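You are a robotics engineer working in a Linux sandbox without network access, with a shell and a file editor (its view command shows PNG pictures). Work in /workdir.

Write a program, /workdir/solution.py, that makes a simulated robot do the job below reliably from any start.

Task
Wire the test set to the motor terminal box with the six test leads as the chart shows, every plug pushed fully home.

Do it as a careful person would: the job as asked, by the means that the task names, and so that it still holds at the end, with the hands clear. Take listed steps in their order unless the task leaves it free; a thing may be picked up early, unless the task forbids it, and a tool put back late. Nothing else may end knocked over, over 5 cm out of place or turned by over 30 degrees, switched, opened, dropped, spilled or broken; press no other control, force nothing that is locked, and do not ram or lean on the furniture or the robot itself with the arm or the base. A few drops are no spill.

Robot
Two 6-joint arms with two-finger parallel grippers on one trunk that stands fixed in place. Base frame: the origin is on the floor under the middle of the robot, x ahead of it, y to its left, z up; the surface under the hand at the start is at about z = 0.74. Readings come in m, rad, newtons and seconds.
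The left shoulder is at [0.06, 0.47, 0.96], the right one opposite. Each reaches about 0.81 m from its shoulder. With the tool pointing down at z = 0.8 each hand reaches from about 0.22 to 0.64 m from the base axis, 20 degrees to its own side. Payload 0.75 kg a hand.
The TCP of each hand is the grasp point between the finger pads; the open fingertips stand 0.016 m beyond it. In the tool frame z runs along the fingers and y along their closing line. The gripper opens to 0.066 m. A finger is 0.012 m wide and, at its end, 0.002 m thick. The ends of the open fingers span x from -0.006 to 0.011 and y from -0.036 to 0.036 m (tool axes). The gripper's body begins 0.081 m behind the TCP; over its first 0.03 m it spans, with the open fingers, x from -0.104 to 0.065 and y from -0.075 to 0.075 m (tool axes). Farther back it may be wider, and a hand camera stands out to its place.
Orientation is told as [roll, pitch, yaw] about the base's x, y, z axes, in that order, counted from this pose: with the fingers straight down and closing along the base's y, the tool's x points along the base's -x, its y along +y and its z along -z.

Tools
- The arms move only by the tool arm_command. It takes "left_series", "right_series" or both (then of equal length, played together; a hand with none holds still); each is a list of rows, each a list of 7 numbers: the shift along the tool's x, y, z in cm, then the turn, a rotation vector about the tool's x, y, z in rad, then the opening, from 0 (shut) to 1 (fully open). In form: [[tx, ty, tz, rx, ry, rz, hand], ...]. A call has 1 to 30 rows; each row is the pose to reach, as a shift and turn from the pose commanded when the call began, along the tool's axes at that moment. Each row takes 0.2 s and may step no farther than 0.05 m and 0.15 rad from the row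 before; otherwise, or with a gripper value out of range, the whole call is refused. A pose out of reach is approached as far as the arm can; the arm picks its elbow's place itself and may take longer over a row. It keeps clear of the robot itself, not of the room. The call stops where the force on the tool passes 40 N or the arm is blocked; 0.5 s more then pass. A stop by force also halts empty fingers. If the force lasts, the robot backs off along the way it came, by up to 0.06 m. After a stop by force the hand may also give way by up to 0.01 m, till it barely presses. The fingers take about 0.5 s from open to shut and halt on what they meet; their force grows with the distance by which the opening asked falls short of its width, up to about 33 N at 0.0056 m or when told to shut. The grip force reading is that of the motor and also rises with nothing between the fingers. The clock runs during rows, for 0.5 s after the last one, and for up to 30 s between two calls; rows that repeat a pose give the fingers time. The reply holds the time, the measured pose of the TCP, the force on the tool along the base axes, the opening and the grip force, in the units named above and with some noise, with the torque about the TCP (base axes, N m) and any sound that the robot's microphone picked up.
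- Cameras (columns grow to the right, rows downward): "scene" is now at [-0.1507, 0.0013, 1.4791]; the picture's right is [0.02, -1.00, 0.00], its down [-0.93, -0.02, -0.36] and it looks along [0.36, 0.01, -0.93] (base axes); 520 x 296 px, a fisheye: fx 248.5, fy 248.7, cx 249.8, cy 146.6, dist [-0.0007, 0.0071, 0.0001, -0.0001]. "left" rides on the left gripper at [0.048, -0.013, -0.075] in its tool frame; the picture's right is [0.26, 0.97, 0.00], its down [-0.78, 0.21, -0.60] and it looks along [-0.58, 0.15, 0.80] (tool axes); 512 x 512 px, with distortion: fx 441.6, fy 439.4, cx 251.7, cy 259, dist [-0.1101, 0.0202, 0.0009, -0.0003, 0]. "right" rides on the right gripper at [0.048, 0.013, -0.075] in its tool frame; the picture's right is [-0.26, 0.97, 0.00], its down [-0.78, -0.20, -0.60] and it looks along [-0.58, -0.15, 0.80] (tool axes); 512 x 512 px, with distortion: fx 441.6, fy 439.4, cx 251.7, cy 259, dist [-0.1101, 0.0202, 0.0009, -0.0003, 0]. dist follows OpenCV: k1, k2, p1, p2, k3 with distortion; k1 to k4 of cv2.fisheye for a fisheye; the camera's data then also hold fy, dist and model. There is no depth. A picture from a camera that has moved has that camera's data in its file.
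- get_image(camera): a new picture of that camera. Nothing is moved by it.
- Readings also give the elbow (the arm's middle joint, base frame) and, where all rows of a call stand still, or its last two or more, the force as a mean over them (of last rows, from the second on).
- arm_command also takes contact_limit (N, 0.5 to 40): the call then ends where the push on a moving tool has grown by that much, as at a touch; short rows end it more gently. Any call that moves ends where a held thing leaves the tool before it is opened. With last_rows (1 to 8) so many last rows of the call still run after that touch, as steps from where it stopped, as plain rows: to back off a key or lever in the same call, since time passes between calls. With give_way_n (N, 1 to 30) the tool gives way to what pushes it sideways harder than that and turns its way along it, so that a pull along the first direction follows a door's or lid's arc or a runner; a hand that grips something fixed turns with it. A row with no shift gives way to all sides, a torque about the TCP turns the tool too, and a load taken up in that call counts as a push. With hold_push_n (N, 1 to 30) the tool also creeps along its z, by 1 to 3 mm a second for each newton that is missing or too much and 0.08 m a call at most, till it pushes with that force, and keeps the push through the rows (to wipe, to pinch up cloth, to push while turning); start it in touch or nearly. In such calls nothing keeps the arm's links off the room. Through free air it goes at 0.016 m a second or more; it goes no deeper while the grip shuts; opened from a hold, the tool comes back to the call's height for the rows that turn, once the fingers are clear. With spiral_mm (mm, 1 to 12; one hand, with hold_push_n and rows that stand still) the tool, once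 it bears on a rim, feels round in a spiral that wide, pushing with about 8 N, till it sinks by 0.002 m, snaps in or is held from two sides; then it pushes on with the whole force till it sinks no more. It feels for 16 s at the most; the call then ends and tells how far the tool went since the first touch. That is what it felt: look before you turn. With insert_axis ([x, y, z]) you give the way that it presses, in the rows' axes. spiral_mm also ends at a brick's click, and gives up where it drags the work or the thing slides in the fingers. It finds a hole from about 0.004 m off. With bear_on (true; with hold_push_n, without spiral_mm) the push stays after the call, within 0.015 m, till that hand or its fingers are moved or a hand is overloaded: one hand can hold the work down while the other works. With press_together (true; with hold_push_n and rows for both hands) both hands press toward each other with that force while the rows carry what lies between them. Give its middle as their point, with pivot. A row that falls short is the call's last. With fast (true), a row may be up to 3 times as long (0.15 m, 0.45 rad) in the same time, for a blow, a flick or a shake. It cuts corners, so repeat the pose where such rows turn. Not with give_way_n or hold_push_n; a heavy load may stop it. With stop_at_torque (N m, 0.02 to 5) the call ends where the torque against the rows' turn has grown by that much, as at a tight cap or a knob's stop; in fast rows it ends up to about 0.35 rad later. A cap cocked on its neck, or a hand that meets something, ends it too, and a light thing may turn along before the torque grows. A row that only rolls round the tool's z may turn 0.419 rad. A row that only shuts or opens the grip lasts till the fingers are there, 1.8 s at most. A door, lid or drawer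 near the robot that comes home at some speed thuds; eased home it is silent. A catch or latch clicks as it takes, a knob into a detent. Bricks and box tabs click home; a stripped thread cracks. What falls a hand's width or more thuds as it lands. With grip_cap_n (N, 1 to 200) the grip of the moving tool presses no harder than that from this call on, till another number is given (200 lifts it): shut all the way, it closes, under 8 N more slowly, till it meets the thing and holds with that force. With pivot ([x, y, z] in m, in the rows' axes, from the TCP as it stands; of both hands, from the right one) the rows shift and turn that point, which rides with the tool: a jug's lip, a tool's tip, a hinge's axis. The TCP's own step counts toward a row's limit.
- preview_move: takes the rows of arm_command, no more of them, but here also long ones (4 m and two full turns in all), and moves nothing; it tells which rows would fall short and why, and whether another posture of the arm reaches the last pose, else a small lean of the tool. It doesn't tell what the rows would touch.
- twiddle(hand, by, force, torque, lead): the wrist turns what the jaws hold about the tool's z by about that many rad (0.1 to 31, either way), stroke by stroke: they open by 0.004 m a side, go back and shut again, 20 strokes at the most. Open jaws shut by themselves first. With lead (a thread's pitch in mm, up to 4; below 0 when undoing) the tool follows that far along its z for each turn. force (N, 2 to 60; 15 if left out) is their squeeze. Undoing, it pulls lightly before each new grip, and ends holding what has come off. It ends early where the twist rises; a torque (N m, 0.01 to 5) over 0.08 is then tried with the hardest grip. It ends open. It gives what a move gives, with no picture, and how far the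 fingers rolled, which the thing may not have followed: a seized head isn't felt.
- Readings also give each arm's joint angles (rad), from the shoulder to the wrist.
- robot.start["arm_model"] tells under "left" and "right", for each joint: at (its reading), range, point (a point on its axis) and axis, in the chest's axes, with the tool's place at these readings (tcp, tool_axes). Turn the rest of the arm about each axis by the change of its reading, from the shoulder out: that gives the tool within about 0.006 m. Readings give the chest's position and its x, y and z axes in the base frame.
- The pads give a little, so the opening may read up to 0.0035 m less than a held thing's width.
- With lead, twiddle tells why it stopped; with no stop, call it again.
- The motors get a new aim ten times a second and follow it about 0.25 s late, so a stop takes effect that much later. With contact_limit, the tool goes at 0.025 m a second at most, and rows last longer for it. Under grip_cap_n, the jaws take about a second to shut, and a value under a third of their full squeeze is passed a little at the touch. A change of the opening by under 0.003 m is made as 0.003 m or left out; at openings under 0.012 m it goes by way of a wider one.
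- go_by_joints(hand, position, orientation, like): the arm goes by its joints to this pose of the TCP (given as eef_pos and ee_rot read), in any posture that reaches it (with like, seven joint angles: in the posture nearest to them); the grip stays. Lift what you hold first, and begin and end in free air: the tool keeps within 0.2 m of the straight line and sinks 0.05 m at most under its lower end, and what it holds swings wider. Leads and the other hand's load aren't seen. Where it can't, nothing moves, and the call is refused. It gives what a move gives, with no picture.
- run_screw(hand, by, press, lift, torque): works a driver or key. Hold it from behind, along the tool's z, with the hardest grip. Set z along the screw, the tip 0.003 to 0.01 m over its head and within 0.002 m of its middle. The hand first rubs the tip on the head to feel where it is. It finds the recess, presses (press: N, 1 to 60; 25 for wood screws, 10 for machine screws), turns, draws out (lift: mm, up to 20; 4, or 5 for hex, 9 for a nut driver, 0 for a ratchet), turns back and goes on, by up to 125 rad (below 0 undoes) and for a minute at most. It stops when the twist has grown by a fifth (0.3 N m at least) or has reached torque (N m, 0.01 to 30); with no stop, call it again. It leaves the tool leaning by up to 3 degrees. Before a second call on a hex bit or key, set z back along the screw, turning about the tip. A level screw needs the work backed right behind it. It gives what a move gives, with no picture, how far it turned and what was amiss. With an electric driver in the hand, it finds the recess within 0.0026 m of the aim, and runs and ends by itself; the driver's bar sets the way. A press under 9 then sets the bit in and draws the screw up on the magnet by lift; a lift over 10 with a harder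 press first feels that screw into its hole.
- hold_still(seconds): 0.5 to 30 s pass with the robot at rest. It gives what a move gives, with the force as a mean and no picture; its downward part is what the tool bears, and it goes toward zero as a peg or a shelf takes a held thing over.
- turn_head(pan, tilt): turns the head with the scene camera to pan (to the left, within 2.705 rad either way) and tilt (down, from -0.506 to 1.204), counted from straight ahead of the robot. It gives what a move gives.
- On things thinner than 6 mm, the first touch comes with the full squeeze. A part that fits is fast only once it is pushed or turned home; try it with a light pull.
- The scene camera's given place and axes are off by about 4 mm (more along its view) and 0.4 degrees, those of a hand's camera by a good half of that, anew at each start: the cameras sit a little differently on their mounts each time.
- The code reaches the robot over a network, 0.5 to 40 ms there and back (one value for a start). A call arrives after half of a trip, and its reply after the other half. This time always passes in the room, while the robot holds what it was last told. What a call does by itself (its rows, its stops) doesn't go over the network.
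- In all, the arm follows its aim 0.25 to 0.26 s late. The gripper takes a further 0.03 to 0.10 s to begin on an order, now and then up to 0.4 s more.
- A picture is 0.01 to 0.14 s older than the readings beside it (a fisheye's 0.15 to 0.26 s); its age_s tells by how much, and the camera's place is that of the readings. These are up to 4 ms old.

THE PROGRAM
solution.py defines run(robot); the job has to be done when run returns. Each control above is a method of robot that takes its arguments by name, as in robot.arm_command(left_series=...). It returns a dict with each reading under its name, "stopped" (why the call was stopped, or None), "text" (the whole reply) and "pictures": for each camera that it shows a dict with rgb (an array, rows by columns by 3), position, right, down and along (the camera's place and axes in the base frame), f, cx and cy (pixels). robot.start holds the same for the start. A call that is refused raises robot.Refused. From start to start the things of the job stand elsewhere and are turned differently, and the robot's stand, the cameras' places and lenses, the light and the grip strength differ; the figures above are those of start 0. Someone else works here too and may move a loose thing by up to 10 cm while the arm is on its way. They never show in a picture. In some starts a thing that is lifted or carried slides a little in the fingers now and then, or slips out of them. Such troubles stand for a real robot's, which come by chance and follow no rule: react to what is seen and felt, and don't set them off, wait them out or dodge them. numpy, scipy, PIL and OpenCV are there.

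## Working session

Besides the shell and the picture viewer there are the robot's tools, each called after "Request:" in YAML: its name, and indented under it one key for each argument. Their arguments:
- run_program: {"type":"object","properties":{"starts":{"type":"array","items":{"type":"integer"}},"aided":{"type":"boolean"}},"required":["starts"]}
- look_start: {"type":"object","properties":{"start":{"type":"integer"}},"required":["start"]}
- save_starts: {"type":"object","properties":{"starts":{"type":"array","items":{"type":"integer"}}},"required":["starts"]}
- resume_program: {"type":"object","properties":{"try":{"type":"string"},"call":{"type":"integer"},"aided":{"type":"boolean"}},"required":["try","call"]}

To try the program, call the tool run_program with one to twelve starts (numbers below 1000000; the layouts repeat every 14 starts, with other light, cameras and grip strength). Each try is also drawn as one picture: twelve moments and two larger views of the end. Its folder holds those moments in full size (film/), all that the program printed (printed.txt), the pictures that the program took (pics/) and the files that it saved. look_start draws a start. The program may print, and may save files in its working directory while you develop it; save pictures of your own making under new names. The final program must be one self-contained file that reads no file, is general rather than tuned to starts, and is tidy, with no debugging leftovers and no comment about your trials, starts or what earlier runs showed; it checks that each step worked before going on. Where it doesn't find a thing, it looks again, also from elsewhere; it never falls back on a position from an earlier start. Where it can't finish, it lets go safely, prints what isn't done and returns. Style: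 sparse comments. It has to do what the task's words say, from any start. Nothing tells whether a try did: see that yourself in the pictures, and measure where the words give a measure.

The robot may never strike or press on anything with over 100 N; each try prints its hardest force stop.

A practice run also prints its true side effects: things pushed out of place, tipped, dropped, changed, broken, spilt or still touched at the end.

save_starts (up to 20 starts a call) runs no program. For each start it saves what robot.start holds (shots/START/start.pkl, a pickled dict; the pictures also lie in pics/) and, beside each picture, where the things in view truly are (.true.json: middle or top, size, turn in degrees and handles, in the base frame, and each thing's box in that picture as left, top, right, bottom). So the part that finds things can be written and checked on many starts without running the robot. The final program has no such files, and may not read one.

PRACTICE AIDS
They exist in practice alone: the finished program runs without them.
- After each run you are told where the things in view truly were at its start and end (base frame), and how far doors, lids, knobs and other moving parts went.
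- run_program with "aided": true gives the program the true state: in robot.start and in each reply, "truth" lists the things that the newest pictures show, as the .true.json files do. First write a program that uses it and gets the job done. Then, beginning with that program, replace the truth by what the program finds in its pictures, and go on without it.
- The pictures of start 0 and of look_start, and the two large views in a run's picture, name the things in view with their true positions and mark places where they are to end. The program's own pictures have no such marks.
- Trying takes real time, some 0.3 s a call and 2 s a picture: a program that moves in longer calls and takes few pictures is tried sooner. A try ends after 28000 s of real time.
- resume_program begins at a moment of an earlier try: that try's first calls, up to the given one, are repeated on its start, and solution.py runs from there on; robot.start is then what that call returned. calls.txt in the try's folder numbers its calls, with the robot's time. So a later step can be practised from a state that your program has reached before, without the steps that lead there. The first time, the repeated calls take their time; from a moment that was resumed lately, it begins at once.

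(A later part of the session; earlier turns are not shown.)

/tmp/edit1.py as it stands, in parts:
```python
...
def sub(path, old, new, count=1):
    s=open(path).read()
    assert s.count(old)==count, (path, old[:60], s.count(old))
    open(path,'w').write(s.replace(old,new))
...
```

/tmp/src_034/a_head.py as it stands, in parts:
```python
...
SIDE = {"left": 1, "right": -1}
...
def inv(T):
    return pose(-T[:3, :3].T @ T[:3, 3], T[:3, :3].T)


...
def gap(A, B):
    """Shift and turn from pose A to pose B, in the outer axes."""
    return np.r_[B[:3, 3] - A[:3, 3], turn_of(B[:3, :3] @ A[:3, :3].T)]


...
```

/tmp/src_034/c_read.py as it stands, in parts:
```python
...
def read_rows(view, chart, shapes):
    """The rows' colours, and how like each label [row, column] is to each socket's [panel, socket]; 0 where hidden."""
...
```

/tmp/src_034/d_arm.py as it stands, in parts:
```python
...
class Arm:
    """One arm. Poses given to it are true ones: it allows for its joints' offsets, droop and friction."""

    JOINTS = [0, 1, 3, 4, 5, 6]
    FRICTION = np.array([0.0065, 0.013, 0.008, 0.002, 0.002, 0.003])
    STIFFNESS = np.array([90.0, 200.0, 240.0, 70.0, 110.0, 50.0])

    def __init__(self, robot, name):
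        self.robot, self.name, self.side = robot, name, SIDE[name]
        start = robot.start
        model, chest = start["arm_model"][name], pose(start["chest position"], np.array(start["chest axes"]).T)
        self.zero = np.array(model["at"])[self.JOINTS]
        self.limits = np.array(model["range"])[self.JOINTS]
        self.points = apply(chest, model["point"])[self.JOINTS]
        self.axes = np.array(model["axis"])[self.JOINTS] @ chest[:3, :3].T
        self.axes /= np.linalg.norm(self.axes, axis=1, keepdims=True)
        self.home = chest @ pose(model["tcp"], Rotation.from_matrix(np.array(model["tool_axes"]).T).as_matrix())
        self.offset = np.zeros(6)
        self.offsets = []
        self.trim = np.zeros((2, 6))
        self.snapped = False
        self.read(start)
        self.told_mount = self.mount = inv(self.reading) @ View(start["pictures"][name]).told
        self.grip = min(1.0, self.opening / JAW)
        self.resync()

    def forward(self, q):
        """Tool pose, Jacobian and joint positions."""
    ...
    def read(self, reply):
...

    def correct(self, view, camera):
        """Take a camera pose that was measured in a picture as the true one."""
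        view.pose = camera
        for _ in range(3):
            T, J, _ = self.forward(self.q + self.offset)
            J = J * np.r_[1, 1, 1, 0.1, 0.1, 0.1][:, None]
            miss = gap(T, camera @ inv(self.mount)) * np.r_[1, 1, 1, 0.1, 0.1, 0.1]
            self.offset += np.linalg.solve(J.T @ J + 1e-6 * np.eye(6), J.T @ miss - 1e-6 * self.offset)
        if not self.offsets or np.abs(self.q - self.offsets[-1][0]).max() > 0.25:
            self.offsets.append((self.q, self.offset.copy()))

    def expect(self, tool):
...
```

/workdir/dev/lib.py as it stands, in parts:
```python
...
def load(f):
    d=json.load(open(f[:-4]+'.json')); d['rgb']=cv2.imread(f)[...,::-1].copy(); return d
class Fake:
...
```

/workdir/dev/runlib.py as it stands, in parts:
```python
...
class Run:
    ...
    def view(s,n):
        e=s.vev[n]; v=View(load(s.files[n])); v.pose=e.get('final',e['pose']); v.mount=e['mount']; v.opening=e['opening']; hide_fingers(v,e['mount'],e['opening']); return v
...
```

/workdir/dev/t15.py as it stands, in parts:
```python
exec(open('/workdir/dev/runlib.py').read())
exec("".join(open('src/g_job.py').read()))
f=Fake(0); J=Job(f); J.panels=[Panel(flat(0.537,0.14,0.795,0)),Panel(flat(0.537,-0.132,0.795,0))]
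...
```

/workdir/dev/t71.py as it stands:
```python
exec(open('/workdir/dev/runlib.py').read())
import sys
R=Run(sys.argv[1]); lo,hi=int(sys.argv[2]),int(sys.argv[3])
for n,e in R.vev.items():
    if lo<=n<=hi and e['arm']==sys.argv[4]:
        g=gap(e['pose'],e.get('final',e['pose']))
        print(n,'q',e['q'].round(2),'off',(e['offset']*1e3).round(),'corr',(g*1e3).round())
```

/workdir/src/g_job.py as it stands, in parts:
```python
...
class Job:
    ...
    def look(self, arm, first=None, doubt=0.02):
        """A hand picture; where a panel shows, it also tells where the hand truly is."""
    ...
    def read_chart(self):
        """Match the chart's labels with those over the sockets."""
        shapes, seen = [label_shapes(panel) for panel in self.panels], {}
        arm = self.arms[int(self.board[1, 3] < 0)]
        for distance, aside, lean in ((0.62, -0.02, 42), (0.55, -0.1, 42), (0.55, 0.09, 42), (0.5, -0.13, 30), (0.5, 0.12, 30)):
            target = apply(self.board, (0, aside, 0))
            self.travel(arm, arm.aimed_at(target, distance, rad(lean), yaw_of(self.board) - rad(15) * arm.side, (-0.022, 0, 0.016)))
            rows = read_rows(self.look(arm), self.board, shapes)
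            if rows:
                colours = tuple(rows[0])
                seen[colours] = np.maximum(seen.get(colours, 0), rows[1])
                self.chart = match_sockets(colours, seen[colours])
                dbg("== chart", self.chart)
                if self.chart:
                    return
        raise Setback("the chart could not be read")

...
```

```bash
cd /workdir && cat > dev/t80.py <<'E'
import pickle,glob,numpy as np,sys
np.set_printoptions(suppress=True,linewidth=200)
allo=[]
for d in sorted(glob.glob('/workdir/runs/03[0-5]_start*')):
    try: ev=pickle.load(open(d+'/ev.pkl','rb'))
    except Exception as e: print(d,e); continue
    o=np.array([e['offset'] for e in ev if e['kind']=='view'])
    m=np.abs(o).max(0)*1e3
    if m.max()>110: print(d.split('/')[-1],m.round())
    if '410' not in d: allo.append(o)
o=np.vstack(allo)*1e3
print('std',o.std(0).round(),'mean',o.mean(0).round())
for p in (50,90,99,99.9,100): print(p,np.percentile(np.abs(o),p,axis=0).round())
E
python dev/t80.py; python dev/t71.py 035_start410 0 80 left
```

```text
030_start209 [ 43.  29.  46. 192.  54.  72.]
030_start217 [ 24.  31.  51. 116.  49. 156.]
030_start222 [ 31.  26.  74.  76. 129. 140.]
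030_start223 [103.  46.  81. 136.  77. 143.]
030_start237 [ 44.  28.  52. 180.  79.  70.]
030_start251 [ 46.  36.  60. 175.  44.  90.]
030_start258 [ 42.  26.  47. 126.  88.  60.]
030_start55 [117.  32.  60. 140.  62. 192.]
031_start200 [170.  27.  60. 148.  56. 252.]
031_start201 [ 22.  28.  62. 141.  43.  91.]
031_start214 [ 25.  28.  47. 149.  49. 130.]
032_start200 [169.  30.  59. 147.  55. 251.]
032_start217 [ 21.  12.  30.  74.  42. 110.]
032_start270 [ 89.  34.  57. 136.  45. 137.]
032_start284 [ 44.  34.  61. 116.  69. 194.]
033_start200 [168.  29.  64. 147.  58. 251.]
033_start270 [ 38.  30.  47. 151.  61. 137.]
033_start284 [ 30.  35.  44. 165.  64. 157.]
033_start286 [ 57.  48.  95. 120.  76. 193.]
033_start289 [ 16.  57. 116.  66. 113.  76.]
033_start293 [ 35.  20.  29. 149.  27.  78.]
033_start298 [ 65.  50.  94. 151.  60. 189.]
033_start312 [ 73.  49. 101. 125.  57. 170.]
033_start326 [ 68.  27.  39. 125.  56. 104.]
034_start340 [186.  25.  55. 143.  79. 242.]
034_start342 [ 47.  32.  57. 134.  51. 116.]
034_start343 [ 22.  68. 131.  50.  56.  63.]
034_start344 [ 47.  29.  67. 122.  72. 144.]
034_start349 [ 71.  34.  66. 146.  47.  56.]
034_start354 [153.  30.  54. 117.  82. 212.]
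034_start368 [ 38.  28.  57. 102.  65. 112.]
035_start298 [ 63.  44.  70. 124.  63. 110.]
035_start339 [ 28.  27.  51. 175.  31. 137.]
035_start341 [ 28.  22.  57. 103.  40. 132.]
035_start348 [ 39.  36.  79. 108.  45. 128.]
035_start410 [224.  30.  55. 195.  57. 313.]
std [16.  9. 17. 44. 26. 35.] mean [  4.  -0.   1. -19.  -6.  11.]
50 [12.  6. 10. 40. 19. 25.]
90 [24. 15. 27. 75. 41. 57.]
99 [ 39.  26.  48. 109.  70.  90.]
99.9 [ 68.  38.  74. 147.  79. 169.]
100 [186.  68. 131. 192. 129. 252.]
6 q [ 0.97 -0.25  2.17 -0.29  0.99  0.93] off [0. 0. 0. 0. 0. 0.] corr [0. 0. 0. 0. 0. 0.]
8 q [ 0.82  0.27  1.74 -0.24  0.85  0.69] off [0. 0. 0. 0. 0. 0.] corr [0. 0. 0. 0. 0. 0.]
10 q [ 0.41  0.1   2.16 -0.06  0.46  0.12] off [0. 0. 0. 0. 0. 0.] corr [ 5.  2. -4. -0.  0.  0.]
22 q [ 0.35 -1.13  2.55 -0.07  0.99  0.1 ] off [0. 0. 0. 0. 0. 0.] corr [  8.  11.  -1.  12. -34. -33.]
24 q [ 0.02 -0.2   2.08 -0.2   1.29 -0.16] off [-224.    7.    7.  195.  -37. -313.] corr [0. 0. 0. 0. 0. 0.]
26 q [ 0.54 -0.17  2.04 -0.19  1.29  0.36] off [-224.    7.    7.  195.  -37. -313.] corr [0. 0. 0. 0. 0. 0.]
28 q [ 0.94  0.08  1.75 -0.19  1.34  0.77] off [-224.    7.    7.  195.  -37. -313.] corr [0. 0. 0. 0. 0. 0.]
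30 q [ 1.18  0.44  1.22 -0.19  1.51  1.  ] off [-224.    7.    7.  195.  -37. -313.] corr [0. 0. 0. 0. 0. 0.]
47 q [ 1.3   0.93  1.05 -0.75  1.26  2.13] off [-224.    7.    7.  195.  -37. -313.] corr [0. 0. 0. 0. 0. 0.]
49 q [ 1.26  1.04  0.82 -0.73  1.39  2.13] off [-224.    7.    7.  195.  -37. -313.] corr [0. 0. 0. 0. 0. 0.]
51 q [ 1.24  1.08  0.82 -0.73  1.35  2.13] off [-224.    7.    7.  195.  -37. -313.] corr [0. 0. 0. 0. 0. 0.]
65 q [ 1.18  0.83  0.84 -0.19  1.52  1.  ] off [-224.    7.    7.  195.  -37. -313.] corr [0. 0. 0. 0. 0. 0.]
67 q [ 1.17  0.89  1.07 -0.54  1.19  1.91] off [-224.    7.    7.  195.  -37. -313.] corr [0. 0. 0. 0. 0. 0.]
69 q [ 1.16  0.91  1.09 -0.55  1.14  1.91] off [-224.    7.    7.  195.  -37. -313.] corr [0. 0. 0. 0. 0. 0.]
```

```bash
cd /workdir && cat dev/lib.py dev/dbg.py | head -120; ls runs/035_start410 | head; ls shots | head -30
```

```text
import glob, json, pickle, os
os.chdir('/workdir')
for _f in sorted(glob.glob('src/*.py'))+['dev/dbg.py']: exec(compile(open(_f).read(),_f,'exec'))
np.set_printoptions(suppress=True,precision=4,linewidth=200)
def load(f):
    d=json.load(open(f[:-4]+'.json')); d['rgb']=cv2.imread(f)[...,::-1].copy(); return d
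class Fake:
    def __init__(s,i): s.start=pickle.load(open(f'shots/{i}/start.pkl','rb'))
def save(im,f='dev/v.png'): cv2.imwrite(f,np.clip(im,0,255).astype(np.uint8)[...,::-1])
def tile(ims,cols):
    H=max(i.shape[0] for i in ims);W=max(i.shape[1] for i in ims)
    ims=[np.pad(i,((0,H-i.shape[0]),(0,W-i.shape[1]),(0,0))) for i in ims]
    while len(ims)%cols: ims.append(np.zeros_like(ims[0]))
    return np.vstack([np.hstack(ims[i:i+cols]) for i in range(0,len(ims),cols)])
def draw(v,T,im=None,col=(255,0,255),sc=1):
    im=v.rgb.copy() if im is None else im
    p,n,k=plug_outline(v,T)
    for u in (v.lens(apply(T,p))+0.5)*sc-0.5:
        x,y=u.round().astype(int)
        if 0<=x<im.shape[1] and 0<=y<im.shape[0]: im[y:y+2,x:x+2]=col
    return im
def crop(v,T,half=60,sc=3,col=(255,0,255)):
    im=cv2.resize(v.rgb,None,fx=sc,fy=sc,interpolation=cv2.INTER_CUBIC); draw(v,T,im,col,sc)
    x,y=(v.lens(T[:3,3])*sc).astype(int); h=half*sc
    return np.pad(im,((h,h),(h,h),(0,0)))[y:y+2*h,x:x+2*h][::-1,::-1]
import pickle as _pk, time as _tm
_LOG, _EV, _N, _VIEWS = [], [], [0], []
_T, _T0 = {}, _tm.time()
def _fmt(x):
    if isinstance(x, np.ndarray): return np.array2string(x, precision=4 if np.abs(x).max(initial=0) < 1 else 1, suppress_small=True, max_line_width=300)
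    if isinstance(x, (float, np.floating)): return "%.4g" % x
    return str(x)
def dbg(*a):
    s = " ".join(_fmt(x) for x in a); _LOG.append("[%d] %s" % (_N[0], s))
    if globals().get("ECHO"): print(s)
def _flush():
    while _VIEWS:
        k, v = _VIEWS.pop(); _EV[k]["final"] = v.pose.copy()
def dbg_view(arm, view):
    _flush()
    _VIEWS.append((len(_EV), view)); _EV.append(dict(kind="view", n=_N[0], arm=arm.name, pose=view.pose.copy(), mount=arm.mount.copy(), opening=arm.opening, q=arm.q.copy(), offset=arm.offset.copy()))
def dbg_move(arm, r):
    options = {}
    _EV.append(dict(kind="move", n=_N[0], arm=arm.name, aim=arm.aim.copy(), q=arm.q.copy(), options=options, stopped=r["stopped"], force=arm.force, tool=arm.tool, opening=arm.opening))
    extra = [l for l in r["text"].split("\n") if not l.startswith(("left_", "right_", "time_s", "chest", "head pan", "left joints", "right joints"))]
    dbg("  mv", arm.name, arm.tool[:3, 3] * 1e3, "q", arm.q.round(2).tolist(), "lag", (arm.aim[:3, 3] - arm.reading[:3, 3]) * 1e3, "F", arm.force, "op", arm.opening, r["stopped"] or "", *extra)
def dbg_data(kind, **kw):
    _EV.append(dict(kind=kind, n=_N[0], **kw))
class _Spy:
    def __init__(s, r): s._r = r; s.start = r.start; s.Refused = r.Refused; s.truth = r.start.get("truth")
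    def __getattr__(s, k):
        f = getattr(s._r, k)
        def g(**kw):
            if k != "preview_move": _N[0] += 1
            if _N[0] > globals().get("CAP", 2400): raise RuntimeError("call cap")
            t = _tm.time(); r = f(**kw); _T[k] = _T.get(k, 0) + _tm.time() - t
            if r.get("truth"): s.truth = r["truth"]; _EV.append(dict(kind="truth", n=_N[0], truth=r["truth"]))
            return r
        return g
def dbg_save():
    dbg("== time", round(_tm.time() - _T0), {k: round(v) for k, v in _T.items()})
    _flush()
    open("log.txt", "w").write("\n".join(_LOG) + "\n"); _pk.dump(_EV, open("ev.pkl", "wb"))
calls.txt
ev.pkl
film
film.png
log.txt
pics
printed.txt
solution.py
0
1
10
11
12
13
2
200
201
202
203
204
205
206
207
208
209
210
211
212
213
214
215
216
217
218
219
220
221
222
```

```bash
cd /workdir && cat > dev/t81.py <<'E'
exec(open('/workdir/dev/lib.py').read())
arms={n:Arm(Fake(0),n) for n in SIDE}
W=np.r_[1,1,1,.1,.1,.1]
def explain(arm,q,tool,P):
    o=np.zeros(6)
    for _ in range(4):
        T,J,_=arm.forward(q+o); J=J*W[:,None]
        o+=np.linalg.solve(J.T@J+P,J.T@(gap(T,tool)*W)-P@o)
    return o
sig=np.array([16,12,20,48,27,35.])*1e-3
cands={'1e-6':1e-6*np.eye(6),'1e-4':1e-4*np.eye(6),'1e-3':1e-3*np.eye(6),'3e-3':3e-3*np.eye(6),'w.5':np.diag((0.0005/sig)**2),'w1':np.diag((0.001/sig)**2),'w2':np.diag((0.002/sig)**2),'w3':np.diag((0.003/sig)**2)}
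res={k:[] for k in cands}; chk=[]
for d in sorted(glob.glob('/workdir/runs/03[2-5]_start*')):
    ev=pickle.load(open(d+'/ev.pkl','rb'))
    vs=[e for e in ev if e['kind']=='view']
    for name,arm in arms.items():
        seq=[e for e in vs if e['arm']==name and e['n']>20]
        store={k:[] for k in cands}; qs=[]; prev=None
        for e in seq:
            chk.append(np.abs(gap(arm.forward(e['q']+e['offset'])[0]@e['mount'],e['pose'])).max())
            jump=prev is None or np.abs(e['q']-prev).max()>0.25
            prev=e['q']
            if np.allclose(e['pose'],e['final']): continue
            tool=e['final']@inv(e['mount'])
            if qs and jump:
                w=np.exp(-(((np.array(qs)-e['q'])*(1,1,1,.5,.5,.3))**2).sum(1)/0.18)+0.01
                for k in cands:
                    g=gap(arm.forward(e['q']+w@np.array(store[k])/w.sum())[0],tool)
                    res[k].append((np.linalg.norm(g[:3]),np.linalg.norm(g[3:]),len(qs)))
            if not qs or np.abs(e['q']-qs[-1]).max()>0.25:
                qs.append(e['q'])
                for k,P in cands.items(): store[k].append(explain(arm,e['q'],tool,P))
print('chk',np.percentile(chk,[50,99]))
for k,r in res.items():
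    r=np.array(r); f=r[:,2]<=2
    print(k,len(r),'pos',np.percentile(r[:,0],[50,90,99,100])*1e3,'rot',np.percentile(r[:,1],[50,90,99,100])*1e3,'| early',np.percentile(r[f,0],[50,90,100])*1e3,np.percentile(r[f,1],[50,90,100])*1e3)
E
python dev/t81.py
```

```text
chk [0.0002 0.0006]
1e-6 5341 pos [ 1.2721  3.7245  9.5185 66.8213] rot [  3.9781  13.3319  38.9673 185.6565] | early [ 2.6615  8.9229 66.8213] [  5.763   42.5752 185.6565]
1e-4 5341 pos [ 1.2584  3.6405  9.1732 44.8146] rot [  4.1286  13.1459  35.3291 121.957 ] | early [ 2.552   7.378  41.5212] [  5.8997  33.7307 121.957 ]
1e-3 5341 pos [ 1.2457  3.5286  8.9432 44.5553] rot [ 9.2994 16.1157 34.8689 99.9321] | early [ 2.3246  6.2807 20.4685] [ 9.1612 22.9239 99.9321]
3e-3 5341 pos [ 1.3032  3.6023  9.1645 44.4799] rot [ 16.8246  24.6262  38.9643 100.1796] | early [ 2.4315  6.1432 19.9455] [ 15.6014  27.1592 100.1796]
w.5 5341 pos [ 1.2376  3.5524  8.8925 44.7849] rot [ 5.3003 13.2515 34.2248 99.6616] | early [ 2.337   6.4886 21.6711] [ 6.1391 24.0047 99.6616]
w1 5341 pos [ 1.2418  3.5181  8.8891 44.6205] rot [ 9.7198 16.958  35.0625 99.9308] | early [ 2.2517  5.6786 20.1619] [ 9.5707 20.9459 99.9308]
w2 5341 pos [ 1.4028  3.6901  9.0592 44.459 ] rot [ 18.2625  26.6668  40.3282 100.2439] | early [ 2.3026  6.4219 19.0766] [ 16.8496  29.8073 100.2439]
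w3 5341 pos [ 1.615   3.9764  9.2072 44.4202] rot [ 24.947   34.8988  47.5855 100.3384] | early [ 2.3643  6.5071 18.102 ] [ 22.3935  36.9762 100.3384]
```

```bash
cd /workdir && cat > dev/t82.py <<'E'
exec(open('/workdir/dev/t81.py').read().split("res={")[0])
for d in ['035_start410','034_start340','033_start200','034_start354','030_start55','030_start223']:
    ev=pickle.load(open('runs/'+d+'/ev.pkl','rb'))
    vs=[e for e in ev if e['kind']=='view' and e['n']>20 and not np.allclose(e['pose'],e['final'])]
    e=vs[0]; arm=arms[e['arm']]; tool=e['final']@inv(e['mount'])
    nx=[x for x in vs if x['arm']==e['arm']][1:4]
    print(d,e['n'],e['arm'],e['q'].round(2))
    for k in ['zero','1e-6','w.5','w1']:
        o=np.zeros(6) if k=='zero' else explain(arm,e['q'],tool,cands[k])
        print('  ',k,(o*1e3).round(),[ (x['n'],round(1e3*np.linalg.norm(g[:3])),round(1e3*np.linalg.norm(g[3:]))) for x in nx for g in [gap(arm.forward(x['q']+o)[0],x['final']@inv(x['mount']))]])
E
python dev/t82.py; grep -n "chart\|track" runs/035_start410/log.txt | sed -n 1,60p | cut -c1-200 | tail -30
```

```text
035_start410 22 left [ 0.35 -1.13  2.55 -0.07  0.99  0.1 ]
   zero [0. 0. 0. 0. 0. 0.] [(1347, 15, 32), (1349, 6, 51), (1351, 6, 54)]
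   1e-6 [-227.    6.    7.  197.  -36. -316.] [(1347, 67, 167), (1349, 92, 198), (1351, 92, 203)]
   w.5 [-63.   4.   7.  16. -42. -90.] [(1347, 22, 14), (1349, 36, 41), (1351, 36, 45)]
   w1 [-22.   4.   7. -29. -36. -33.] [(1347, 12, 51), (1349, 22, 9), (1351, 22, 11)]
034_start340 24 left [ 0.64 -1.13  2.5  -0.29  1.08  0.41]
   zero [0. 0. 0. 0. 0. 0.] [(30, 2, 59), (36, 9, 61), (38, 2, 58)]
   1e-6 [-187.  -17.   13.  144.  -80. -243.] [(30, 41, 71), (36, 26, 178), (38, 48, 187)]
   w.5 [-43. -13.  13.  -2. -48. -62.] [(30, 15, 15), (36, 6, 41), (38, 18, 44)]
   w1 [-13.  -8.  10. -30. -35. -25.] [(30, 10, 25), (36, 2, 26), (38, 12, 18)]
033_start200 22 left [ 0.47 -1.06  2.53 -0.17  0.95  0.25]
   zero [0. 0. 0. 0. 0. 0.] [(28, 5, 55), (30, 11, 43), (34, 8, 62)]
   1e-6 [-174.   -5.    9.  153.  -53. -259.] [(28, 36, 72), (30, 30, 125), (34, 17, 181)]
   w.5 [-64.  -4.   9.  19. -43. -95.] [(28, 17, 22), (30, 14, 40), (34, 8, 58)]
   w1 [-24.  -2.   7. -28. -33. -37.] [(28, 10, 37), (30, 9, 31), (34, 5, 23)]
034_start354 24 left [ 0.66 -1.08  2.51 -0.31  1.03  0.46]
   zero [0. 0. 0. 0. 0. 0.] [(26, 2, 69), (32, 7, 63), (34, 3, 61)]
   1e-6 [-158.  -23.   19.  121.  -82. -218.] [(26, 26, 68), (32, 21, 166), (34, 40, 168)]
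   w.5 [-50. -18.  19.   3. -54. -72.] [(26, 10, 30), (32, 9, 50), (34, 19, 53)]
   w1 [-17. -11.  15. -30. -38. -29.] [(26, 6, 31), (32, 5, 20), (34, 12, 21)]
030_start55 22 right [ 0.83  0.45  1.64 -0.31  0.7   0.68]
   zero [0. 0. 0. 0. 0. 0.] [(41, 3, 63), (43, 4, 67), (49, 3, 70)]
   1e-6 [-8. 10. -5.  2. -6. -8.] [(41, 3, 65), (43, 3, 69), (49, 3, 72)]
   w.5 [-7.  9. -5.  1. -7. -6.] [(41, 3, 64), (43, 3, 69), (49, 3, 72)]
   w1 [-7.  9. -3. -1. -8. -4.] [(41, 3, 64), (43, 2, 69), (49, 3, 72)]
030_start223 24 left [ 0.87 -1.07  2.5  -0.44  1.11  0.68]
   zero [0. 0. 0. 0. 0. 0.] [(26, 12, 121), (32, 14, 127), (34, 11, 126)]
   1e-6 [-107.    8.   11.  -12.  -78. -147.] [(26, 16, 31), (32, 24, 116), (34, 36, 116)]
   w.5 [-46.  11.  14. -70. -50. -71.] [(26, 8, 17), (32, 15, 57), (34, 22, 57)]
   w1 [-19.  11.  15. -94. -35. -39.] [(26, 4, 17), (32, 12, 38), (34, 16, 38)]
69:[24] track 0 157 0 0.8236 [  7.3   2.3  -4.8  25.2   2.8 -16.2]
70:[24] track 1 157 0 1.477 [13.4 -4.9  7.3  0.   0.   0. ]
71:[24] track 2 157 0 1.757 [13.3 -3.3 13.1  0.   0.   0. ]
72:[24] track 3 157 0 1.943 [ 14.1 -19.1  13.4  -2.8  47.8  43.9]
73:[24] track 4 157 0 1.522 [14.9 -9.6  6.9  0.  -0.  50. ]
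74:[24] track 5 157 0 1.523 [ 13.2  -0.1   7.6  -0.    0.  -50. ]
75:[24] track 6 157 0 2.11 [11.7 -2.1 19.5  0.   0.   0. ]
76:[24] track 7 157 0 2.067 [ 14.4 -19.5  13.9   3.3  44.2  37.4]
77:[24] track 8 157 0 1.855 [ 13.7 -18.   12.8  -3.   46.6  42.1]
78:[24] track 9 157 0 1.567 [ 13.9  -4.9   8.5 -50.   -0.   -0. ]
79:[24] track 10 157 0 1.502 [14.8 -4.3 11.5  0.  50.  -0. ]
80:[24] track 11 157 0 1.526 [ 13.3  -5.1   2.5   0.  -50.    0. ]
92:[26] track 0 533 0 1.049 [  1.5  -0.3 -12.5 -72.6 -44.6 -21. ]
93:[26] track 1 533 0 2.946 [ 25.4 -15.9   9.7  20.3  20.7 -18.2]
94:[26] track 2 533 0 3.843 [ 29.  -17.8  23.8  13.1   1.3  11.5]
95:[26] track 3 533 0 1.669 [ -3.2 -17.    0.2   9.   -4.7 -17.1]
96:[26] track 4 533 0 1.785 [-15.2  -9.8   8.3  11.3  11.   41.6]
97:[26] track 5 533 0 2.517 [-13.  -14.1  15.5  72.3 -13.9 -85.7]
98:[26] track 6 533 0 3.774 [ 29.3 -17.1  23.2 -15.6  28.6 -13.1]
99:[26] track 7 533 0 1.417 [ -2.5 -15.   -1.8  57.6  13.4  -5.2]
100:[26] track 8 533 0 3.194 [ 29.1 -17.8   1.   53.4  40.8 -23.4]
101:[26] track 9 533 0 2.239 [-16.8 -10.9  13.1 -19.5  30.5 -38. ]
102:[26] track 10 533 0 2.91 [ 18.3 -14.6  24.6  56.4  78.8   3.1]
103:[26] track 11 533 0 1.724 [ -2.9 -17.3  -0.3  17.4   6.1 -26.6]
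115:[28] track 0 561 0 0.1511 [ 1.4 -0.6  0.8 -5.  19.3 -2.5]
116:[28] track 1 561 0 1.67 [  6.4  -4.2  16.3   0.5 -10.   10. ]
117:[28] track 2 561 0 1.681 [  6.7  -4.2  16.3  -6.  -16.1   8.3]
118:[28] track 3 561 0 1.784 [-19.4  -1.8  -0.5 -26.  -66.4 -14. ]
119:[28] track 4 561 0 2.698 [ 11.1 -13.9  23.1   6.2 -24.7  64.6]
120:[28] track 5 561 0 1.725 [  7.3 -12.8  11.4 -38.8  23.  -41.9]
```

```bash
cd /workdir && cp -r src /tmp/src_035 && cat > /tmp/e36.py <<'E'
exec(open('/tmp/edit1.py').read())
sub('src/d_arm.py','''    STIFFNESS = np.array([90.0, 200.0, 240.0, 70.0, 110.0, 50.0])
''','''    STIFFNESS = np.array([90.0, 200.0, 240.0, 70.0, 110.0, 50.0])
    PLAY = np.array([0.016, 0.012, 0.02, 0.048, 0.027, 0.035])
''')
sub('src/d_arm.py','''        self.offset = np.zeros(6)
        self.offsets = []
''','''        self.forget_offsets()
''')
sub('src/d_arm.py','''    def correct(self, view, camera):
        """Take a camera pose that was measured in a picture as the true one."""
        view.pose = camera
        for _ in range(3):
            T, J, _ = self.forward(self.q + self.offset)
            J = J * np.r_[1, 1, 1, 0.1, 0.1, 0.1][:, None]
            miss = gap(T, camera @ inv(self.mount)) * np.r_[1, 1, 1, 0.1, 0.1, 0.1]
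            self.offset += np.linalg.solve(J.T @ J + 1e-6 * np.eye(6), J.T @ miss - 1e-6 * self.offset)
        if not self.offsets or np.abs(self.q - self.offsets[-1][0]).max() > 0.25:
            self.offsets.append((self.q, self.offset.copy()))
''','''    def offset_for(self, tool, noise):
        """The likeliest joint offsets, given a tool pose that was measured with this much noise."""
        offset, prior, weights = self.offset.copy(), np.diag((noise / self.PLAY) ** 2), np.r_[1, 1, 1, 0.1, 0.1, 0.1]
        for _ in range(3):
            T, J, _ = self.forward(self.q + offset)
            J = J * weights[:, None]
            offset += np.linalg.solve(J.T @ J + prior, J.T @ (gap(T, tool) * weights) - prior @ offset)
        return offset

    def correct(self, view, camera):
        """Take a camera pose that was measured in a picture as the true one."""
        view.pose, tool = camera, camera @ inv(self.mount)
        self.offset = self.offset_for(tool, 0.00003)
        if not self.offsets or np.abs(self.q - self.offsets[-1][0]).max() > 0.25:
            self.offsets.append((self.q, self.offset_for(tool, 0.0005)))

    def forget_offsets(self):
        self.offset, self.offsets = np.zeros(6), []
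''')
sub('src/g_job.py','''            rows = read_rows(self.look(arm), self.board, shapes)
''','''            rows = read_rows(self.look(arm), self.board, shapes)
            # From so far off, a panel tells too little about the joints.
            arm.forget_offsets()
''')
E
python /tmp/e36.py && python dev/build.py dev && timeout 550 python dev/dry.py 4 2>&1 | tail -5; cat dev/build.py
```

```text
2064 lines
== lay blue left [0.4976 0.4935] 10 to [0.37   0.2935] 20 0.06655
== lay blue left [0.35   0.1935] -40 to [ 0.33   -0.0065] -20 0.1944
== direct blue left [0.37   0.2935] 20 (0, 2)
== direct blue right [ 0.33   -0.0065] -20 (1, 3)
== home 12
import sys,glob,re
# usage: build.py [final | dev [extra.py]]
mode=sys.argv[1]
text="".join(open(f).read() for f in sorted(glob.glob('/workdir/src/*.py')))
if mode=='final':
    text="".join(l for l in text.splitlines(True) if not re.match(r'\s*dbg\w*\(',l))
    text=text.rstrip()+"\n"
else:
    text+="\n"+open('/workdir/dev/dbg.py').read()
    for f in sys.argv[2:]: text+="\n"+open(f).read()
    text+='''
_run = run
def run(robot):
    import traceback
    try: _run(_Spy(robot))
    except Exception: dbg(traceback.format_exc()); print(traceback.format_exc()[-900:])
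    finally: dbg_save()
'''
compile(text,'solution.py','exec')
open('/workdir/solution.py','w').write(text)
print(len(text.splitlines()),'lines')
```

Request:
run_program:
  starts: [410,340,438,452,420,421,422,423,425,426,427,428]

```text
start 410: the program ran to its end; ended at 1745 s after 1507 calls; force stops 0; side effects: none; picture: runs/036_start410/film.png
truly, at the start (base frame, m): blue test lead middle [0.374, 0.438, 0.743]; blue plug middle [0.503, 0.495, 0.746], turned -80.0 degrees; blue plug middle [0.515, 0.427, 0.746], turned -80.0 degrees; white test lead middle [0.459, 0.386, 0.743]; white plug middle [0.584, 0.433, 0.746], turned -125.0 degrees; white plug middle [0.546, 0.377, 0.746], turned -125.0 degrees; red test lead middle [0.351, 0.292, 0.743]; red plug middle [0.484, 0.243, 0.746], turned -124.0 degrees; red plug middle [0.446, 0.187, 0.746], turned -124.0 degrees; black test lead middle [0.328, -0.047, 0.743]; black plug middle [0.426, 0.049, 0.746], turned -59.0 degrees; black plug middle [0.46, -0.01, 0.746], turned -59.0 degrees; yellow test lead middle [0.271, -0.146, 0.743]; yellow plug middle [0.364, -0.04, 0.746], turned -55.0 degrees; yellow plug middle [0.403, -0.095, 0.746], turned -55.0 degrees; green test lead middle [0.257, -0.272, 0.743]
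truly, at the end (base frame, m): blue test lead middle [0.416, 0.107, 0.79]; blue plug middle [0.527, -0.054, 0.795], turned -90.0 degrees; white test lead middle [0.45, 0.019, 0.79]; white plug middle [0.527, -0.13, 0.795], turned 89.0 degrees; red test lead middle [0.42, 0.18, 0.768]; red plug middle [0.527, 0.022, 0.795], turned -90.0 degrees; black test lead middle [0.411, 0.028, 0.763]; black plug middle [0.527, 0.14, 0.795], turned -90.0 degrees; black plug middle [0.527, -0.092, 0.795], turned -90.0 degrees; yellow test lead middle [0.411, 0.159, 0.774]; yellow plug middle [0.527, 0.06, 0.795], turned -90.0 degrees; green test lead middle [0.413, 0.104, 0.765]; green plug middle [0.527, -0.016, 0.795], turned -90.0 degrees

start 340: the program ran to its end; ended at 1250 s after 1097 calls; force stops 0; side effects: none; picture: runs/036_start340/film.png
truly, at the start (base frame, m): blue test lead middle [0.374, 0.438, 0.743]; blue plug middle [0.503, 0.495, 0.746], turned -80.0 degrees; blue plug middle [0.515, 0.427, 0.746], turned -80.0 degrees; white test lead middle [0.459, 0.386, 0.743]; white plug middle [0.584, 0.433, 0.746], turned -125.0 degrees; white plug middle [0.546, 0.377, 0.746], turned -125.0 degrees; red test lead middle [0.351, 0.292, 0.743]; red plug middle [0.446, 0.187, 0.746], turned -124.0 degrees; black test lead middle [0.328, -0.047, 0.743]; black plug middle [0.426, 0.049, 0.746], turned -59.0 degrees; black plug middle [0.46, -0.01, 0.746], turned -59.0 degrees; yellow test lead middle [0.271, -0.146, 0.743]; yellow plug middle [0.364, -0.04, 0.746], turned -55.0 degrees; yellow plug middle [0.403, -0.095, 0.746], turned -55.0 degrees; green test lead middle [0.257, -0.272, 0.743]; green plug middle [0.362, -0.184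, 0.746], turned -64.0 degrees
truly, at the end (base frame, m): blue test lead middle [0.418, 0.097, 0.773]; blue plug middle [0.527, -0.054, 0.795], turned -90.0 degrees; white test lead middle [0.466, 0.007, 0.791]; white plug middle [0.527, -0.13, 0.795], turned -91.0 degrees; red test lead middle [0.419, 0.178, 0.77]; red plug middle [0.527, 0.022, 0.795], turned -90.0 degrees; black test lead middle [0.411, 0.03, 0.763]; black plug middle [0.527, 0.14, 0.795], turned -90.0 degrees; black plug middle [0.527, -0.092, 0.795], turned -90.0 degrees; yellow test lead middle [0.406, 0.184, 0.764]; yellow plug middle [0.527, 0.06, 0.795], turned -90.0 degrees; green test lead middle [0.472, 0.048, 0.785]; green plug middle [0.527, -0.016, 0.795], turned -90.0 degrees

start 438: the program ran to its end; ended at 1227 s after 1076 calls; force stops 0; side effects: none; picture: runs/036_start438/film.png
truly, at the start (base frame, m): blue test lead middle [0.374, 0.438, 0.743]; blue plug middle [0.503, 0.495, 0.746], turned -80.0 degrees; blue plug middle [0.515, 0.427, 0.746], turned -80.0 degrees; white test lead middle [0.459, 0.386, 0.743]; white plug middle [0.584, 0.433, 0.746], turned -125.0 degrees; white plug middle [0.546, 0.377, 0.746], turned -125.0 degrees; red test lead middle [0.351, 0.292, 0.743]; red plug middle [0.484, 0.243, 0.746], turned -124.0 degrees; red plug middle [0.446, 0.187, 0.746], turned -124.0 degrees; black test lead middle [0.328, -0.047, 0.743]; black plug middle [0.426, 0.049, 0.746], turned -59.0 degrees; black plug middle [0.46, -0.01, 0.746], turned -59.0 degrees; yellow test lead middle [0.271, -0.146, 0.743]; yellow plug middle [0.364, -0.04, 0.746], turned -55.0 degrees; yellow plug middle [0.403, -0.095, 0.746], turned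 -55.0 degrees; green test lead middle [0.257, -0.272, 0.743]
truly, at the end (base frame, m): blue test lead middle [0.418, 0.1, 0.773]; blue plug middle [0.527, -0.054, 0.795], turned -91.0 degrees; white test lead middle [0.441, 0.031, 0.778]; white plug middle [0.527, -0.13, 0.795], turned -91.0 degrees; red test lead middle [0.42, 0.176, 0.766]; red plug middle [0.526, 0.022, 0.795], turned -90.0 degrees; black test lead middle [0.412, 0.025, 0.762]; black plug middle [0.527, 0.14, 0.795], turned -90.0 degrees; black plug middle [0.527, -0.092, 0.795], turned -90.0 degrees; yellow test lead middle [0.405, 0.175, 0.763]; yellow plug middle [0.527, 0.06, 0.795], turned -90.0 degrees; green test lead middle [0.409, 0.098, 0.766]; green plug middle [0.527, -0.016, 0.795], turned -91.0 degrees

start 452: the program ran to its end; ended at 1316 s after 1201 calls; force stops 0; side effects: none; picture: runs/036_start452/film.png
truly, at the start (base frame, m): blue test lead middle [0.374, 0.438, 0.743]; blue plug middle [0.503, 0.495, 0.746], turned -80.0 degrees; blue plug middle [0.515, 0.427, 0.746], turned -80.0 degrees; white test lead middle [0.459, 0.386, 0.743]; white plug middle [0.584, 0.433, 0.746], turned -125.0 degrees; white plug middle [0.546, 0.377, 0.746], turned -125.0 degrees; red test lead middle [0.351, 0.292, 0.743]; red plug middle [0.484, 0.243, 0.746], turned -124.0 degrees; red plug middle [0.446, 0.187, 0.746], turned -124.0 degrees; black test lead middle [0.328, -0.047, 0.743]; black plug middle [0.426, 0.049, 0.746], turned -59.0 degrees; black plug middle [0.46, -0.01, 0.746], turned -59.0 degrees; yellow test lead middle [0.271, -0.146, 0.743]; yellow plug middle [0.364, -0.04, 0.746], turned -55.0 degrees; yellow plug middle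 [0.403, -0.095, 0.746], turned -55.0 degrees; green test lead middle [0.257, -0.272, 0.743]
truly, at the end (base frame, m): blue test lead middle [0.417, 0.101, 0.776]; blue plug middle [0.527, -0.054, 0.795], turned -90.0 degrees; white test lead middle [0.445, 0.01, 0.791]; white plug middle [0.527, -0.13, 0.795], turned 97.0 degrees; red test lead middle [0.423, 0.182, 0.773]; red plug middle [0.527, 0.022, 0.795], turned -90.0 degrees; black test lead middle [0.41, 0.027, 0.765]; black plug middle [0.527, -0.092, 0.795], turned -90.0 degrees; yellow test lead middle [0.408, 0.197, 0.766]; yellow plug middle [0.527, 0.06, 0.795], turned -90.0 degrees; green test lead middle [0.407, 0.098, 0.767]; green plug middle [0.526, -0.016, 0.795], turned -90.0 degrees

start 420: the program ran to its end; ended at 1518 s after 1388 calls; force stops 0; side effects: none; picture: runs/036_start420/film.png
truly, at the start (base frame, m): blue test lead middle [0.419, 0.464, 0.743]; blue plug middle [0.51, 0.356, 0.746], turned -126.0 degrees; white test lead middle [0.389, 0.308, 0.743]; white plug middle [0.515, 0.254, 0.746], turned -128.0 degrees; white plug middle [0.474, 0.2, 0.746], turned -127.0 degrees; red test lead middle [0.358, 0.106, 0.743]; red plug middle [0.498, 0.088, 0.746], turned -111.0 degrees; red plug middle [0.474, 0.025, 0.746], turned -111.0 degrees; black test lead middle [0.294, -0.044, 0.743]; black plug middle [0.43, -0.025, 0.746], turned -96.0 degrees; black plug middle [0.423, -0.092, 0.746], turned -96.0 degrees; yellow test lead middle [0.36, -0.27, 0.743]; yellow plug middle [0.468, -0.179, 0.746], turned -64.0 degrees; yellow plug middle [0.498, -0.24, 0.746], turned -64.0 degrees; green test lead middle [0.387, -0.379, 0.743];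 green plug middle [0.503, -0.306, 0.746], turned -72.0 degrees
truly, at the end (base frame, m): blue test lead middle [0.417, 0.003, 0.774]; blue plug middle [0.527, -0.154, 0.795], turned -90.0 degrees; white test lead middle [0.424, -0.074, 0.774]; white plug middle [0.527, 0.078, 0.795], turned -90.0 degrees; white plug middle [0.527, -0.23, 0.795], turned -90.0 degrees; red test lead middle [0.42, 0.076, 0.766]; red plug middle [0.527, -0.078, 0.795], turned -90.0 degrees; black test lead middle [0.41, -0.074, 0.763]; black plug middle [0.527, -0.192, 0.795], turned -90.0 degrees; yellow test lead middle [0.404, 0.075, 0.766]; yellow plug middle [0.527, -0.04, 0.795], turned -90.0 degrees; green test lead middle [0.41, -0.01, 0.769]; green plug middle [0.527, 0.116, 0.795], turned -90.0 degrees; green plug middle [0.526, -0.116, 0.795], turned -90.0 degrees

start 421: the program ran to its end; ended at 1488 s after 1343 calls; force stops 0; side effects: none; picture: runs/036_start421/film.png
truly, at the start (base frame, m): blue test lead middle [0.357, 0.414, 0.743]; blue plug middle [0.495, 0.383, 0.746], turned -116.0 degrees; blue plug middle [0.464, 0.322, 0.746], turned -117.0 degrees; white test lead middle [0.302, 0.255, 0.743]; white plug middle [0.438, 0.27, 0.746], turned -98.0 degrees; white plug middle [0.428, 0.202, 0.746], turned -98.0 degrees; red test lead middle [0.3, 0.006, 0.743]; red plug middle [0.411, 0.094, 0.746], turned -65.0 degrees; red plug middle [0.439, 0.032, 0.746], turned -66.0 degrees; black test lead middle [0.355, -0.119, 0.743]; black plug middle [0.479, -0.058, 0.746], turned -79.0 degrees; black plug middle [0.49, -0.125, 0.746], turned -75.0 degrees; yellow test lead middle [0.307, -0.173, 0.744]; yellow plug middle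 [0.44, -0.196, 0.747], turned -107.0 degrees; yellow plug middle [0.421, -0.266, 0.746], turned -118.0 degrees; green test lead middle [0.443, -0.352, 0.743]
truly, at the end (base frame, m): blue test lead middle [0.417, 0.003, 0.774]; white test lead middle [0.424, -0.075, 0.773]; white plug middle [0.527, 0.078, 0.795], turned -90.0 degrees; red test lead middle [0.42, 0.077, 0.766]; red plug middle [0.527, -0.078, 0.795], turned -90.0 degrees; black test lead middle [0.41, -0.076, 0.764]; black plug middle [0.527, -0.192, 0.795], turned -90.0 degrees; yellow test lead middle [0.404, 0.073, 0.766]; yellow plug middle [0.527, -0.04, 0.795], turned -90.0 degrees; green test lead middle [0.409, -0.007, 0.768]; green plug middle [0.527, -0.116, 0.795], turned -90.0 degrees

start 422: the program ran to its end; ended at 1470 s after 1324 calls; force stops 0; side effects: none; picture: runs/036_start422/film.png
truly, at the start (base frame, m): blue test lead middle [0.436, 0.383, 0.743]; blue plug middle [0.579, 0.346, 0.746], turned -99.0 degrees; white test lead middle [0.365, 0.284, 0.743]; white plug middle [0.5, 0.261, 0.746], turned -117.0 degrees; white plug middle [0.471, 0.199, 0.746], turned -116.0 degrees; red test lead middle [0.296, 0.034, 0.743]; red plug middle [0.428, 0.083, 0.746], turned -83.0 degrees; red plug middle [0.436, 0.016, 0.746], turned -83.0 degrees; black test lead middle [0.299, -0.113, 0.743]; black plug middle [0.428, -0.069, 0.746], turned -85.0 degrees; black plug middle [0.434, -0.137, 0.746], turned -86.0 degrees; yellow test lead middle [0.339, -0.211, 0.743]; yellow plug middle [0.479, -0.193, 0.746], turned -97.0 degrees; yellow plug middle [0.47, -0.261, 0.746], turned -97.0 degrees; green test lead middle [0.394, -0.353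, 0.743]; green plug middle [0.53, -0.353, 0.746], turned -104.0 degrees
truly, at the end (base frame, m): blue test lead middle [0.417, 0.001, 0.773]; white test lead middle [0.424, -0.074, 0.774]; white plug middle [0.527, 0.078, 0.795], turned -90.0 degrees; red test lead middle [0.42, 0.077, 0.766]; red plug middle [0.527, -0.078, 0.795], turned -90.0 degrees; black test lead middle [0.409, -0.074, 0.765]; yellow test lead middle [0.404, 0.074, 0.766]; yellow plug middle [0.527, -0.04, 0.795], turned -90.0 degrees; green test lead middle [0.406, -0.002, 0.77]; green plug middle [0.526, 0.116, 0.795], turned -89.0 degrees; green plug middle [0.526, -0.116, 0.795], turned -90.0 degrees

start 423: the program ran to its end; ended at 1318 s after 1176 calls; force stops 0; side effects: none; picture: runs/036_start423/film.png
truly, at the start (base frame, m): blue test lead middle [0.412, 0.282, 0.743]; blue plug middle [0.55, 0.252, 0.746], turned -89.0 degrees; white test lead middle [0.347, 0.123, 0.743]; white plug middle [0.457, 0.199, 0.746], turned -73.0 degrees; white plug middle [0.484, 0.137, 0.746], turned -71.0 degrees; red test lead middle [0.342, 0.082, 0.744]; red plug middle [0.483, 0.093, 0.747], turned -93.0 degrees; red plug middle [0.471, 0.027, 0.746], turned -100.0 degrees; black test lead middle [0.311, -0.066, 0.743]; black plug middle [0.442, -0.104, 0.746], turned -120.0 degrees; black plug middle [0.408, -0.163, 0.746], turned -121.0 degrees; yellow test lead middle [0.361, -0.151, 0.743]; yellow plug middle [0.497, -0.19, 0.746], turned -120.0 degrees; yellow plug middle [0.463, -0.249, 0.746], turned -120.0 degrees; green test lead middle [0.298, -0.445, 0.743]; green plug middle [0.427, -0.399, 0.746], turned -85.0 degrees
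truly, at the end (base frame, m): blue test lead middle [0.419, -0.05, 0.768]; blue plug middle [0.527, 0.104, 0.795], turned -90.0 degrees; blue plug middle [0.526, -0.204, 0.795], turned -90.0 degrees; white test lead middle [0.427, -0.119, 0.768]; white plug middle [0.527, 0.028, 0.795], turned -90.0 degrees; red test lead middle [0.423, 0.034, 0.764]; black test lead middle [0.419, -0.109, 0.761]; black plug middle [0.527, -0.01, 0.795], turned -90.0 degrees; yellow test lead middle [0.442, -0.01, 0.776]; yellow plug middle [0.527, -0.09, 0.795], turned -90.0 degrees; green test lead middle [0.409, -0.049, 0.767]; green plug middle [0.527, 0.066, 0.795], turned -90.0 degrees; green plug middle [0.527, -0.166, 0.795], turned -90.0 degrees

start 425: the program ran to its end; ended at 1310 s after 1166 calls; force stops 0; side effects: none; picture: runs/036_start425/film.png
truly, at the start (base frame, m): blue test lead middle [0.345, 0.311, 0.743]; blue plug middle [0.482, 0.276, 0.746], turned -90.0 degrees; white test lead middle [0.359, 0.119, 0.743]; white plug middle [0.477, 0.188, 0.746], turned -74.0 degrees; white plug middle [0.496, 0.122, 0.746], turned -74.0 degrees; red test lead middle [0.323, -0.032, 0.743]; red plug middle [0.444, 0.041, 0.746], turned -73.0 degrees; red plug middle [0.464, -0.024, 0.746], turned -73.0 degrees; black test lead middle [0.313, -0.153, 0.743]; black plug middle [0.442, -0.1, 0.746], turned -84.0 degrees; black plug middle [0.445, -0.165, 0.747], turned -81.0 degrees; yellow test lead middle [0.352, -0.201, 0.743]; yellow plug middle [0.492, -0.21, 0.746], turned -106.0 degrees; yellow plug middle [0.473, -0.273, 0.746], turned -114.0 degrees; green test lead middle [0.332, -0.355, 0.743]; green plug middle [0.468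, -0.338, 0.746], turned -97.0 degrees
truly, at the end (base frame, m): blue test lead middle [0.42, -0.05, 0.766]; blue plug middle [0.527, 0.104, 0.795], turned -90.0 degrees; blue plug middle [0.527, -0.204, 0.795], turned -90.0 degrees; white test lead middle [0.441, -0.114, 0.774]; white plug middle [0.527, 0.028, 0.795], turned -90.0 degrees; red test lead middle [0.42, 0.027, 0.765]; black test lead middle [0.445, -0.08, 0.777]; black plug middle [0.527, -0.01, 0.795], turned -90.0 degrees; yellow test lead middle [0.433, 0.014, 0.791]; yellow plug middle [0.527, 0.142, 0.795], turned 124.0 degrees; yellow plug middle [0.527, -0.09, 0.795], turned -90.0 degrees; green test lead middle [0.41, -0.049, 0.767]; green plug middle [0.527, 0.066, 0.795], turned -90.0 degrees; green plug middle [0.527, -0.166, 0.795], turned -90.0 degrees

start 426: the program ran to its end; ended at 1310 s after 1190 calls; force stops 0; side effects: none; picture: runs/036_start426/film.png
truly, at the start (base frame, m): blue test lead middle [0.345, 0.373, 0.743]; blue plug middle [0.471, 0.311, 0.746], turned -102.0 degrees; white test lead middle [0.329, 0.166, 0.743]; white plug middle [0.435, 0.25, 0.746], turned -64.0 degrees; white plug middle [0.465, 0.189, 0.746], turned -65.0 degrees; red test lead middle [0.357, 0.066, 0.743]; red plug middle [0.48, 0.137, 0.746], turned -75.0 degrees; red plug middle [0.498, 0.071, 0.746], turned -74.0 degrees; black test lead middle [0.302, 0.036, 0.744]; black plug middle [0.436, 0.008, 0.747], turned -110.0 degrees; black plug middle [0.406, -0.053, 0.746], turned -117.0 degrees; yellow test lead middle [0.294, -0.282, 0.743]; yellow plug middle [0.379, -0.169, 0.746], turned -51.0 degrees; yellow plug middle [0.422, -0.222,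 0.746], turned -51.0 degrees; green test lead middle [0.402, -0.343, 0.743]; green plug middle [0.501, -0.247, 0.746], turned -60.0 degrees
truly, at the end (base frame, m): blue test lead middle [0.416, -0.006, 0.777]; blue plug middle [0.527, -0.154, 0.795], turned -90.0 degrees; white test lead middle [0.423, -0.076, 0.773]; white plug middle [0.527, 0.078, 0.795], turned -90.0 degrees; white plug middle [0.527, -0.23, 0.795], turned -91.0 degrees; red test lead middle [0.42, 0.079, 0.766]; red plug middle [0.527, -0.078, 0.795], turned -90.0 degrees; black test lead middle [0.437, -0.084, 0.778]; black plug middle [0.527, -0.192, 0.795], turned 85.0 degrees; yellow test lead middle [0.404, 0.073, 0.766]; yellow plug middle [0.527, -0.04, 0.795], turned -90.0 degrees; green test lead middle [0.409, -0.008, 0.77]; green plug middle [0.527, 0.116, 0.795], turned -90.0 degrees; green plug middle [0.527, -0.116, 0.795], turned -90.0 degrees

start 427: the program ran to its end; ended at 1455 s after 1316 calls; force stops 0; side effects: none; picture: runs/036_start427/film.png
truly, at the start (base frame, m): blue test lead middle [0.437, 0.295, 0.744]; blue plug middle [0.56, 0.351, 0.746], turned -71.0 degrees; blue plug middle [0.582, 0.286, 0.746], turned -71.0 degrees; white test lead middle [0.379, 0.271, 0.743]; white plug middle [0.512, 0.239, 0.746], turned -118.0 degrees; white plug middle [0.48, 0.178, 0.746], turned -118.0 degrees; red test lead middle [0.352, -0.011, 0.742]; red plug middle [0.464, 0.046, 0.746], turned -60.0 degrees; black test lead middle [0.285, -0.136, 0.745]; black plug middle [0.408, -0.075, 0.746], turned -78.0 degrees; black plug middle [0.422, -0.141, 0.746], turned -79.0 degrees; yellow test lead middle [0.275, -0.196, 0.743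]; yellow plug middle [0.411, -0.23, 0.746], turned -113.0 degrees; yellow plug middle [0.38, -0.292, 0.746], turned -119.0 degrees; green test lead middle [0.446, -0.43, 0.743]; green plug middle [0.583, -0.43, 0.746], turned -104.0 degrees
truly, at the end (base frame, m): blue test lead middle [0.419, -0.044, 0.771]; blue plug middle [0.527, 0.104, 0.795], turned -90.0 degrees; blue plug middle [0.526, -0.204, 0.795], turned -90.0 degrees; white test lead middle [0.425, -0.124, 0.771]; white plug middle [0.527, 0.028, 0.795], turned -90.0 degrees; red test lead middle [0.421, 0.031, 0.766]; black test lead middle [0.409, -0.123, 0.764]; black plug middle [0.526, -0.01, 0.795], turned -90.0 degrees; yellow test lead middle [0.405, 0.026, 0.765]; yellow plug middle [0.527, 0.142, 0.795], turned -90.0 degrees; yellow plug middle [0.527, -0.09, 0.795], turned -90.0 degrees; green test lead middle [0.408, -0.051, 0.769]; green plug middle [0.527, 0.066, 0.795], turned -90.0 degrees; green plug middle [0.527, -0.166, 0.795], turned -90.0 degrees

start 428: the program ran to its end; ended at 1207 s after 1080 calls; force stops 0; side effects: none; picture: runs/036_start428/film.png
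truly, at the start (base frame, m): blue test lead middle [0.327, 0.303, 0.743]; blue plug middle [0.463, 0.342, 0.746], turned -88.0 degrees; blue plug middle [0.466, 0.274, 0.746], turned -88.0 degrees; white test lead middle [0.314, 0.045, 0.743]; white plug middle [0.446, 0.083, 0.746], turned -88.0 degrees; white plug middle [0.448, 0.015, 0.746], turned -88.0 degrees; red test lead middle [0.346, 0.01, 0.743]; red plug middle [0.482, 0.049, 0.746], turned -89.0 degrees; black test lead middle [0.31, -0.113, 0.743]; black plug middle [0.445, -0.095, 0.746], turned -97.0 degrees; black plug middle [0.437, -0.162, 0.746], turned -97.0 degrees; yellow test lead middle [0.263, -0.321, 0.743]; yellow plug middle [0.361, -0.221, 0.746], turned -58.0 degrees; yellow plug middle [0.389, -0.266, 0.746], turned -51.0 degrees; green test lead middle [0.381, -0.379, 0.743]; green plug middle [0.516, -0.394, 0.746], turned -111.0 degrees
truly, at the end (base frame, m): blue test lead middle [0.418, -0.05, 0.771]; blue plug middle [0.527, 0.104, 0.795], turned -90.0 degrees; blue plug middle [0.527, -0.204, 0.795], turned -90.0 degrees; white test lead middle [0.426, -0.125, 0.767]; white plug middle [0.527, 0.028, 0.795], turned -89.0 degrees; red test lead middle [0.42, 0.026, 0.765]; black test lead middle [0.409, -0.126, 0.766]; black plug middle [0.527, -0.01, 0.795], turned -90.0 degrees; yellow test lead middle [0.404, 0.024, 0.766]; yellow plug middle [0.527, -0.09, 0.795], turned -90.0 degrees; green test lead middle [0.408, -0.052, 0.769]; green plug middle [0.527, 0.066, 0.795], turned -90.0 degrees; green plug middle [0.527, -0.166, 0.795], turned -90.0 degrees
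```

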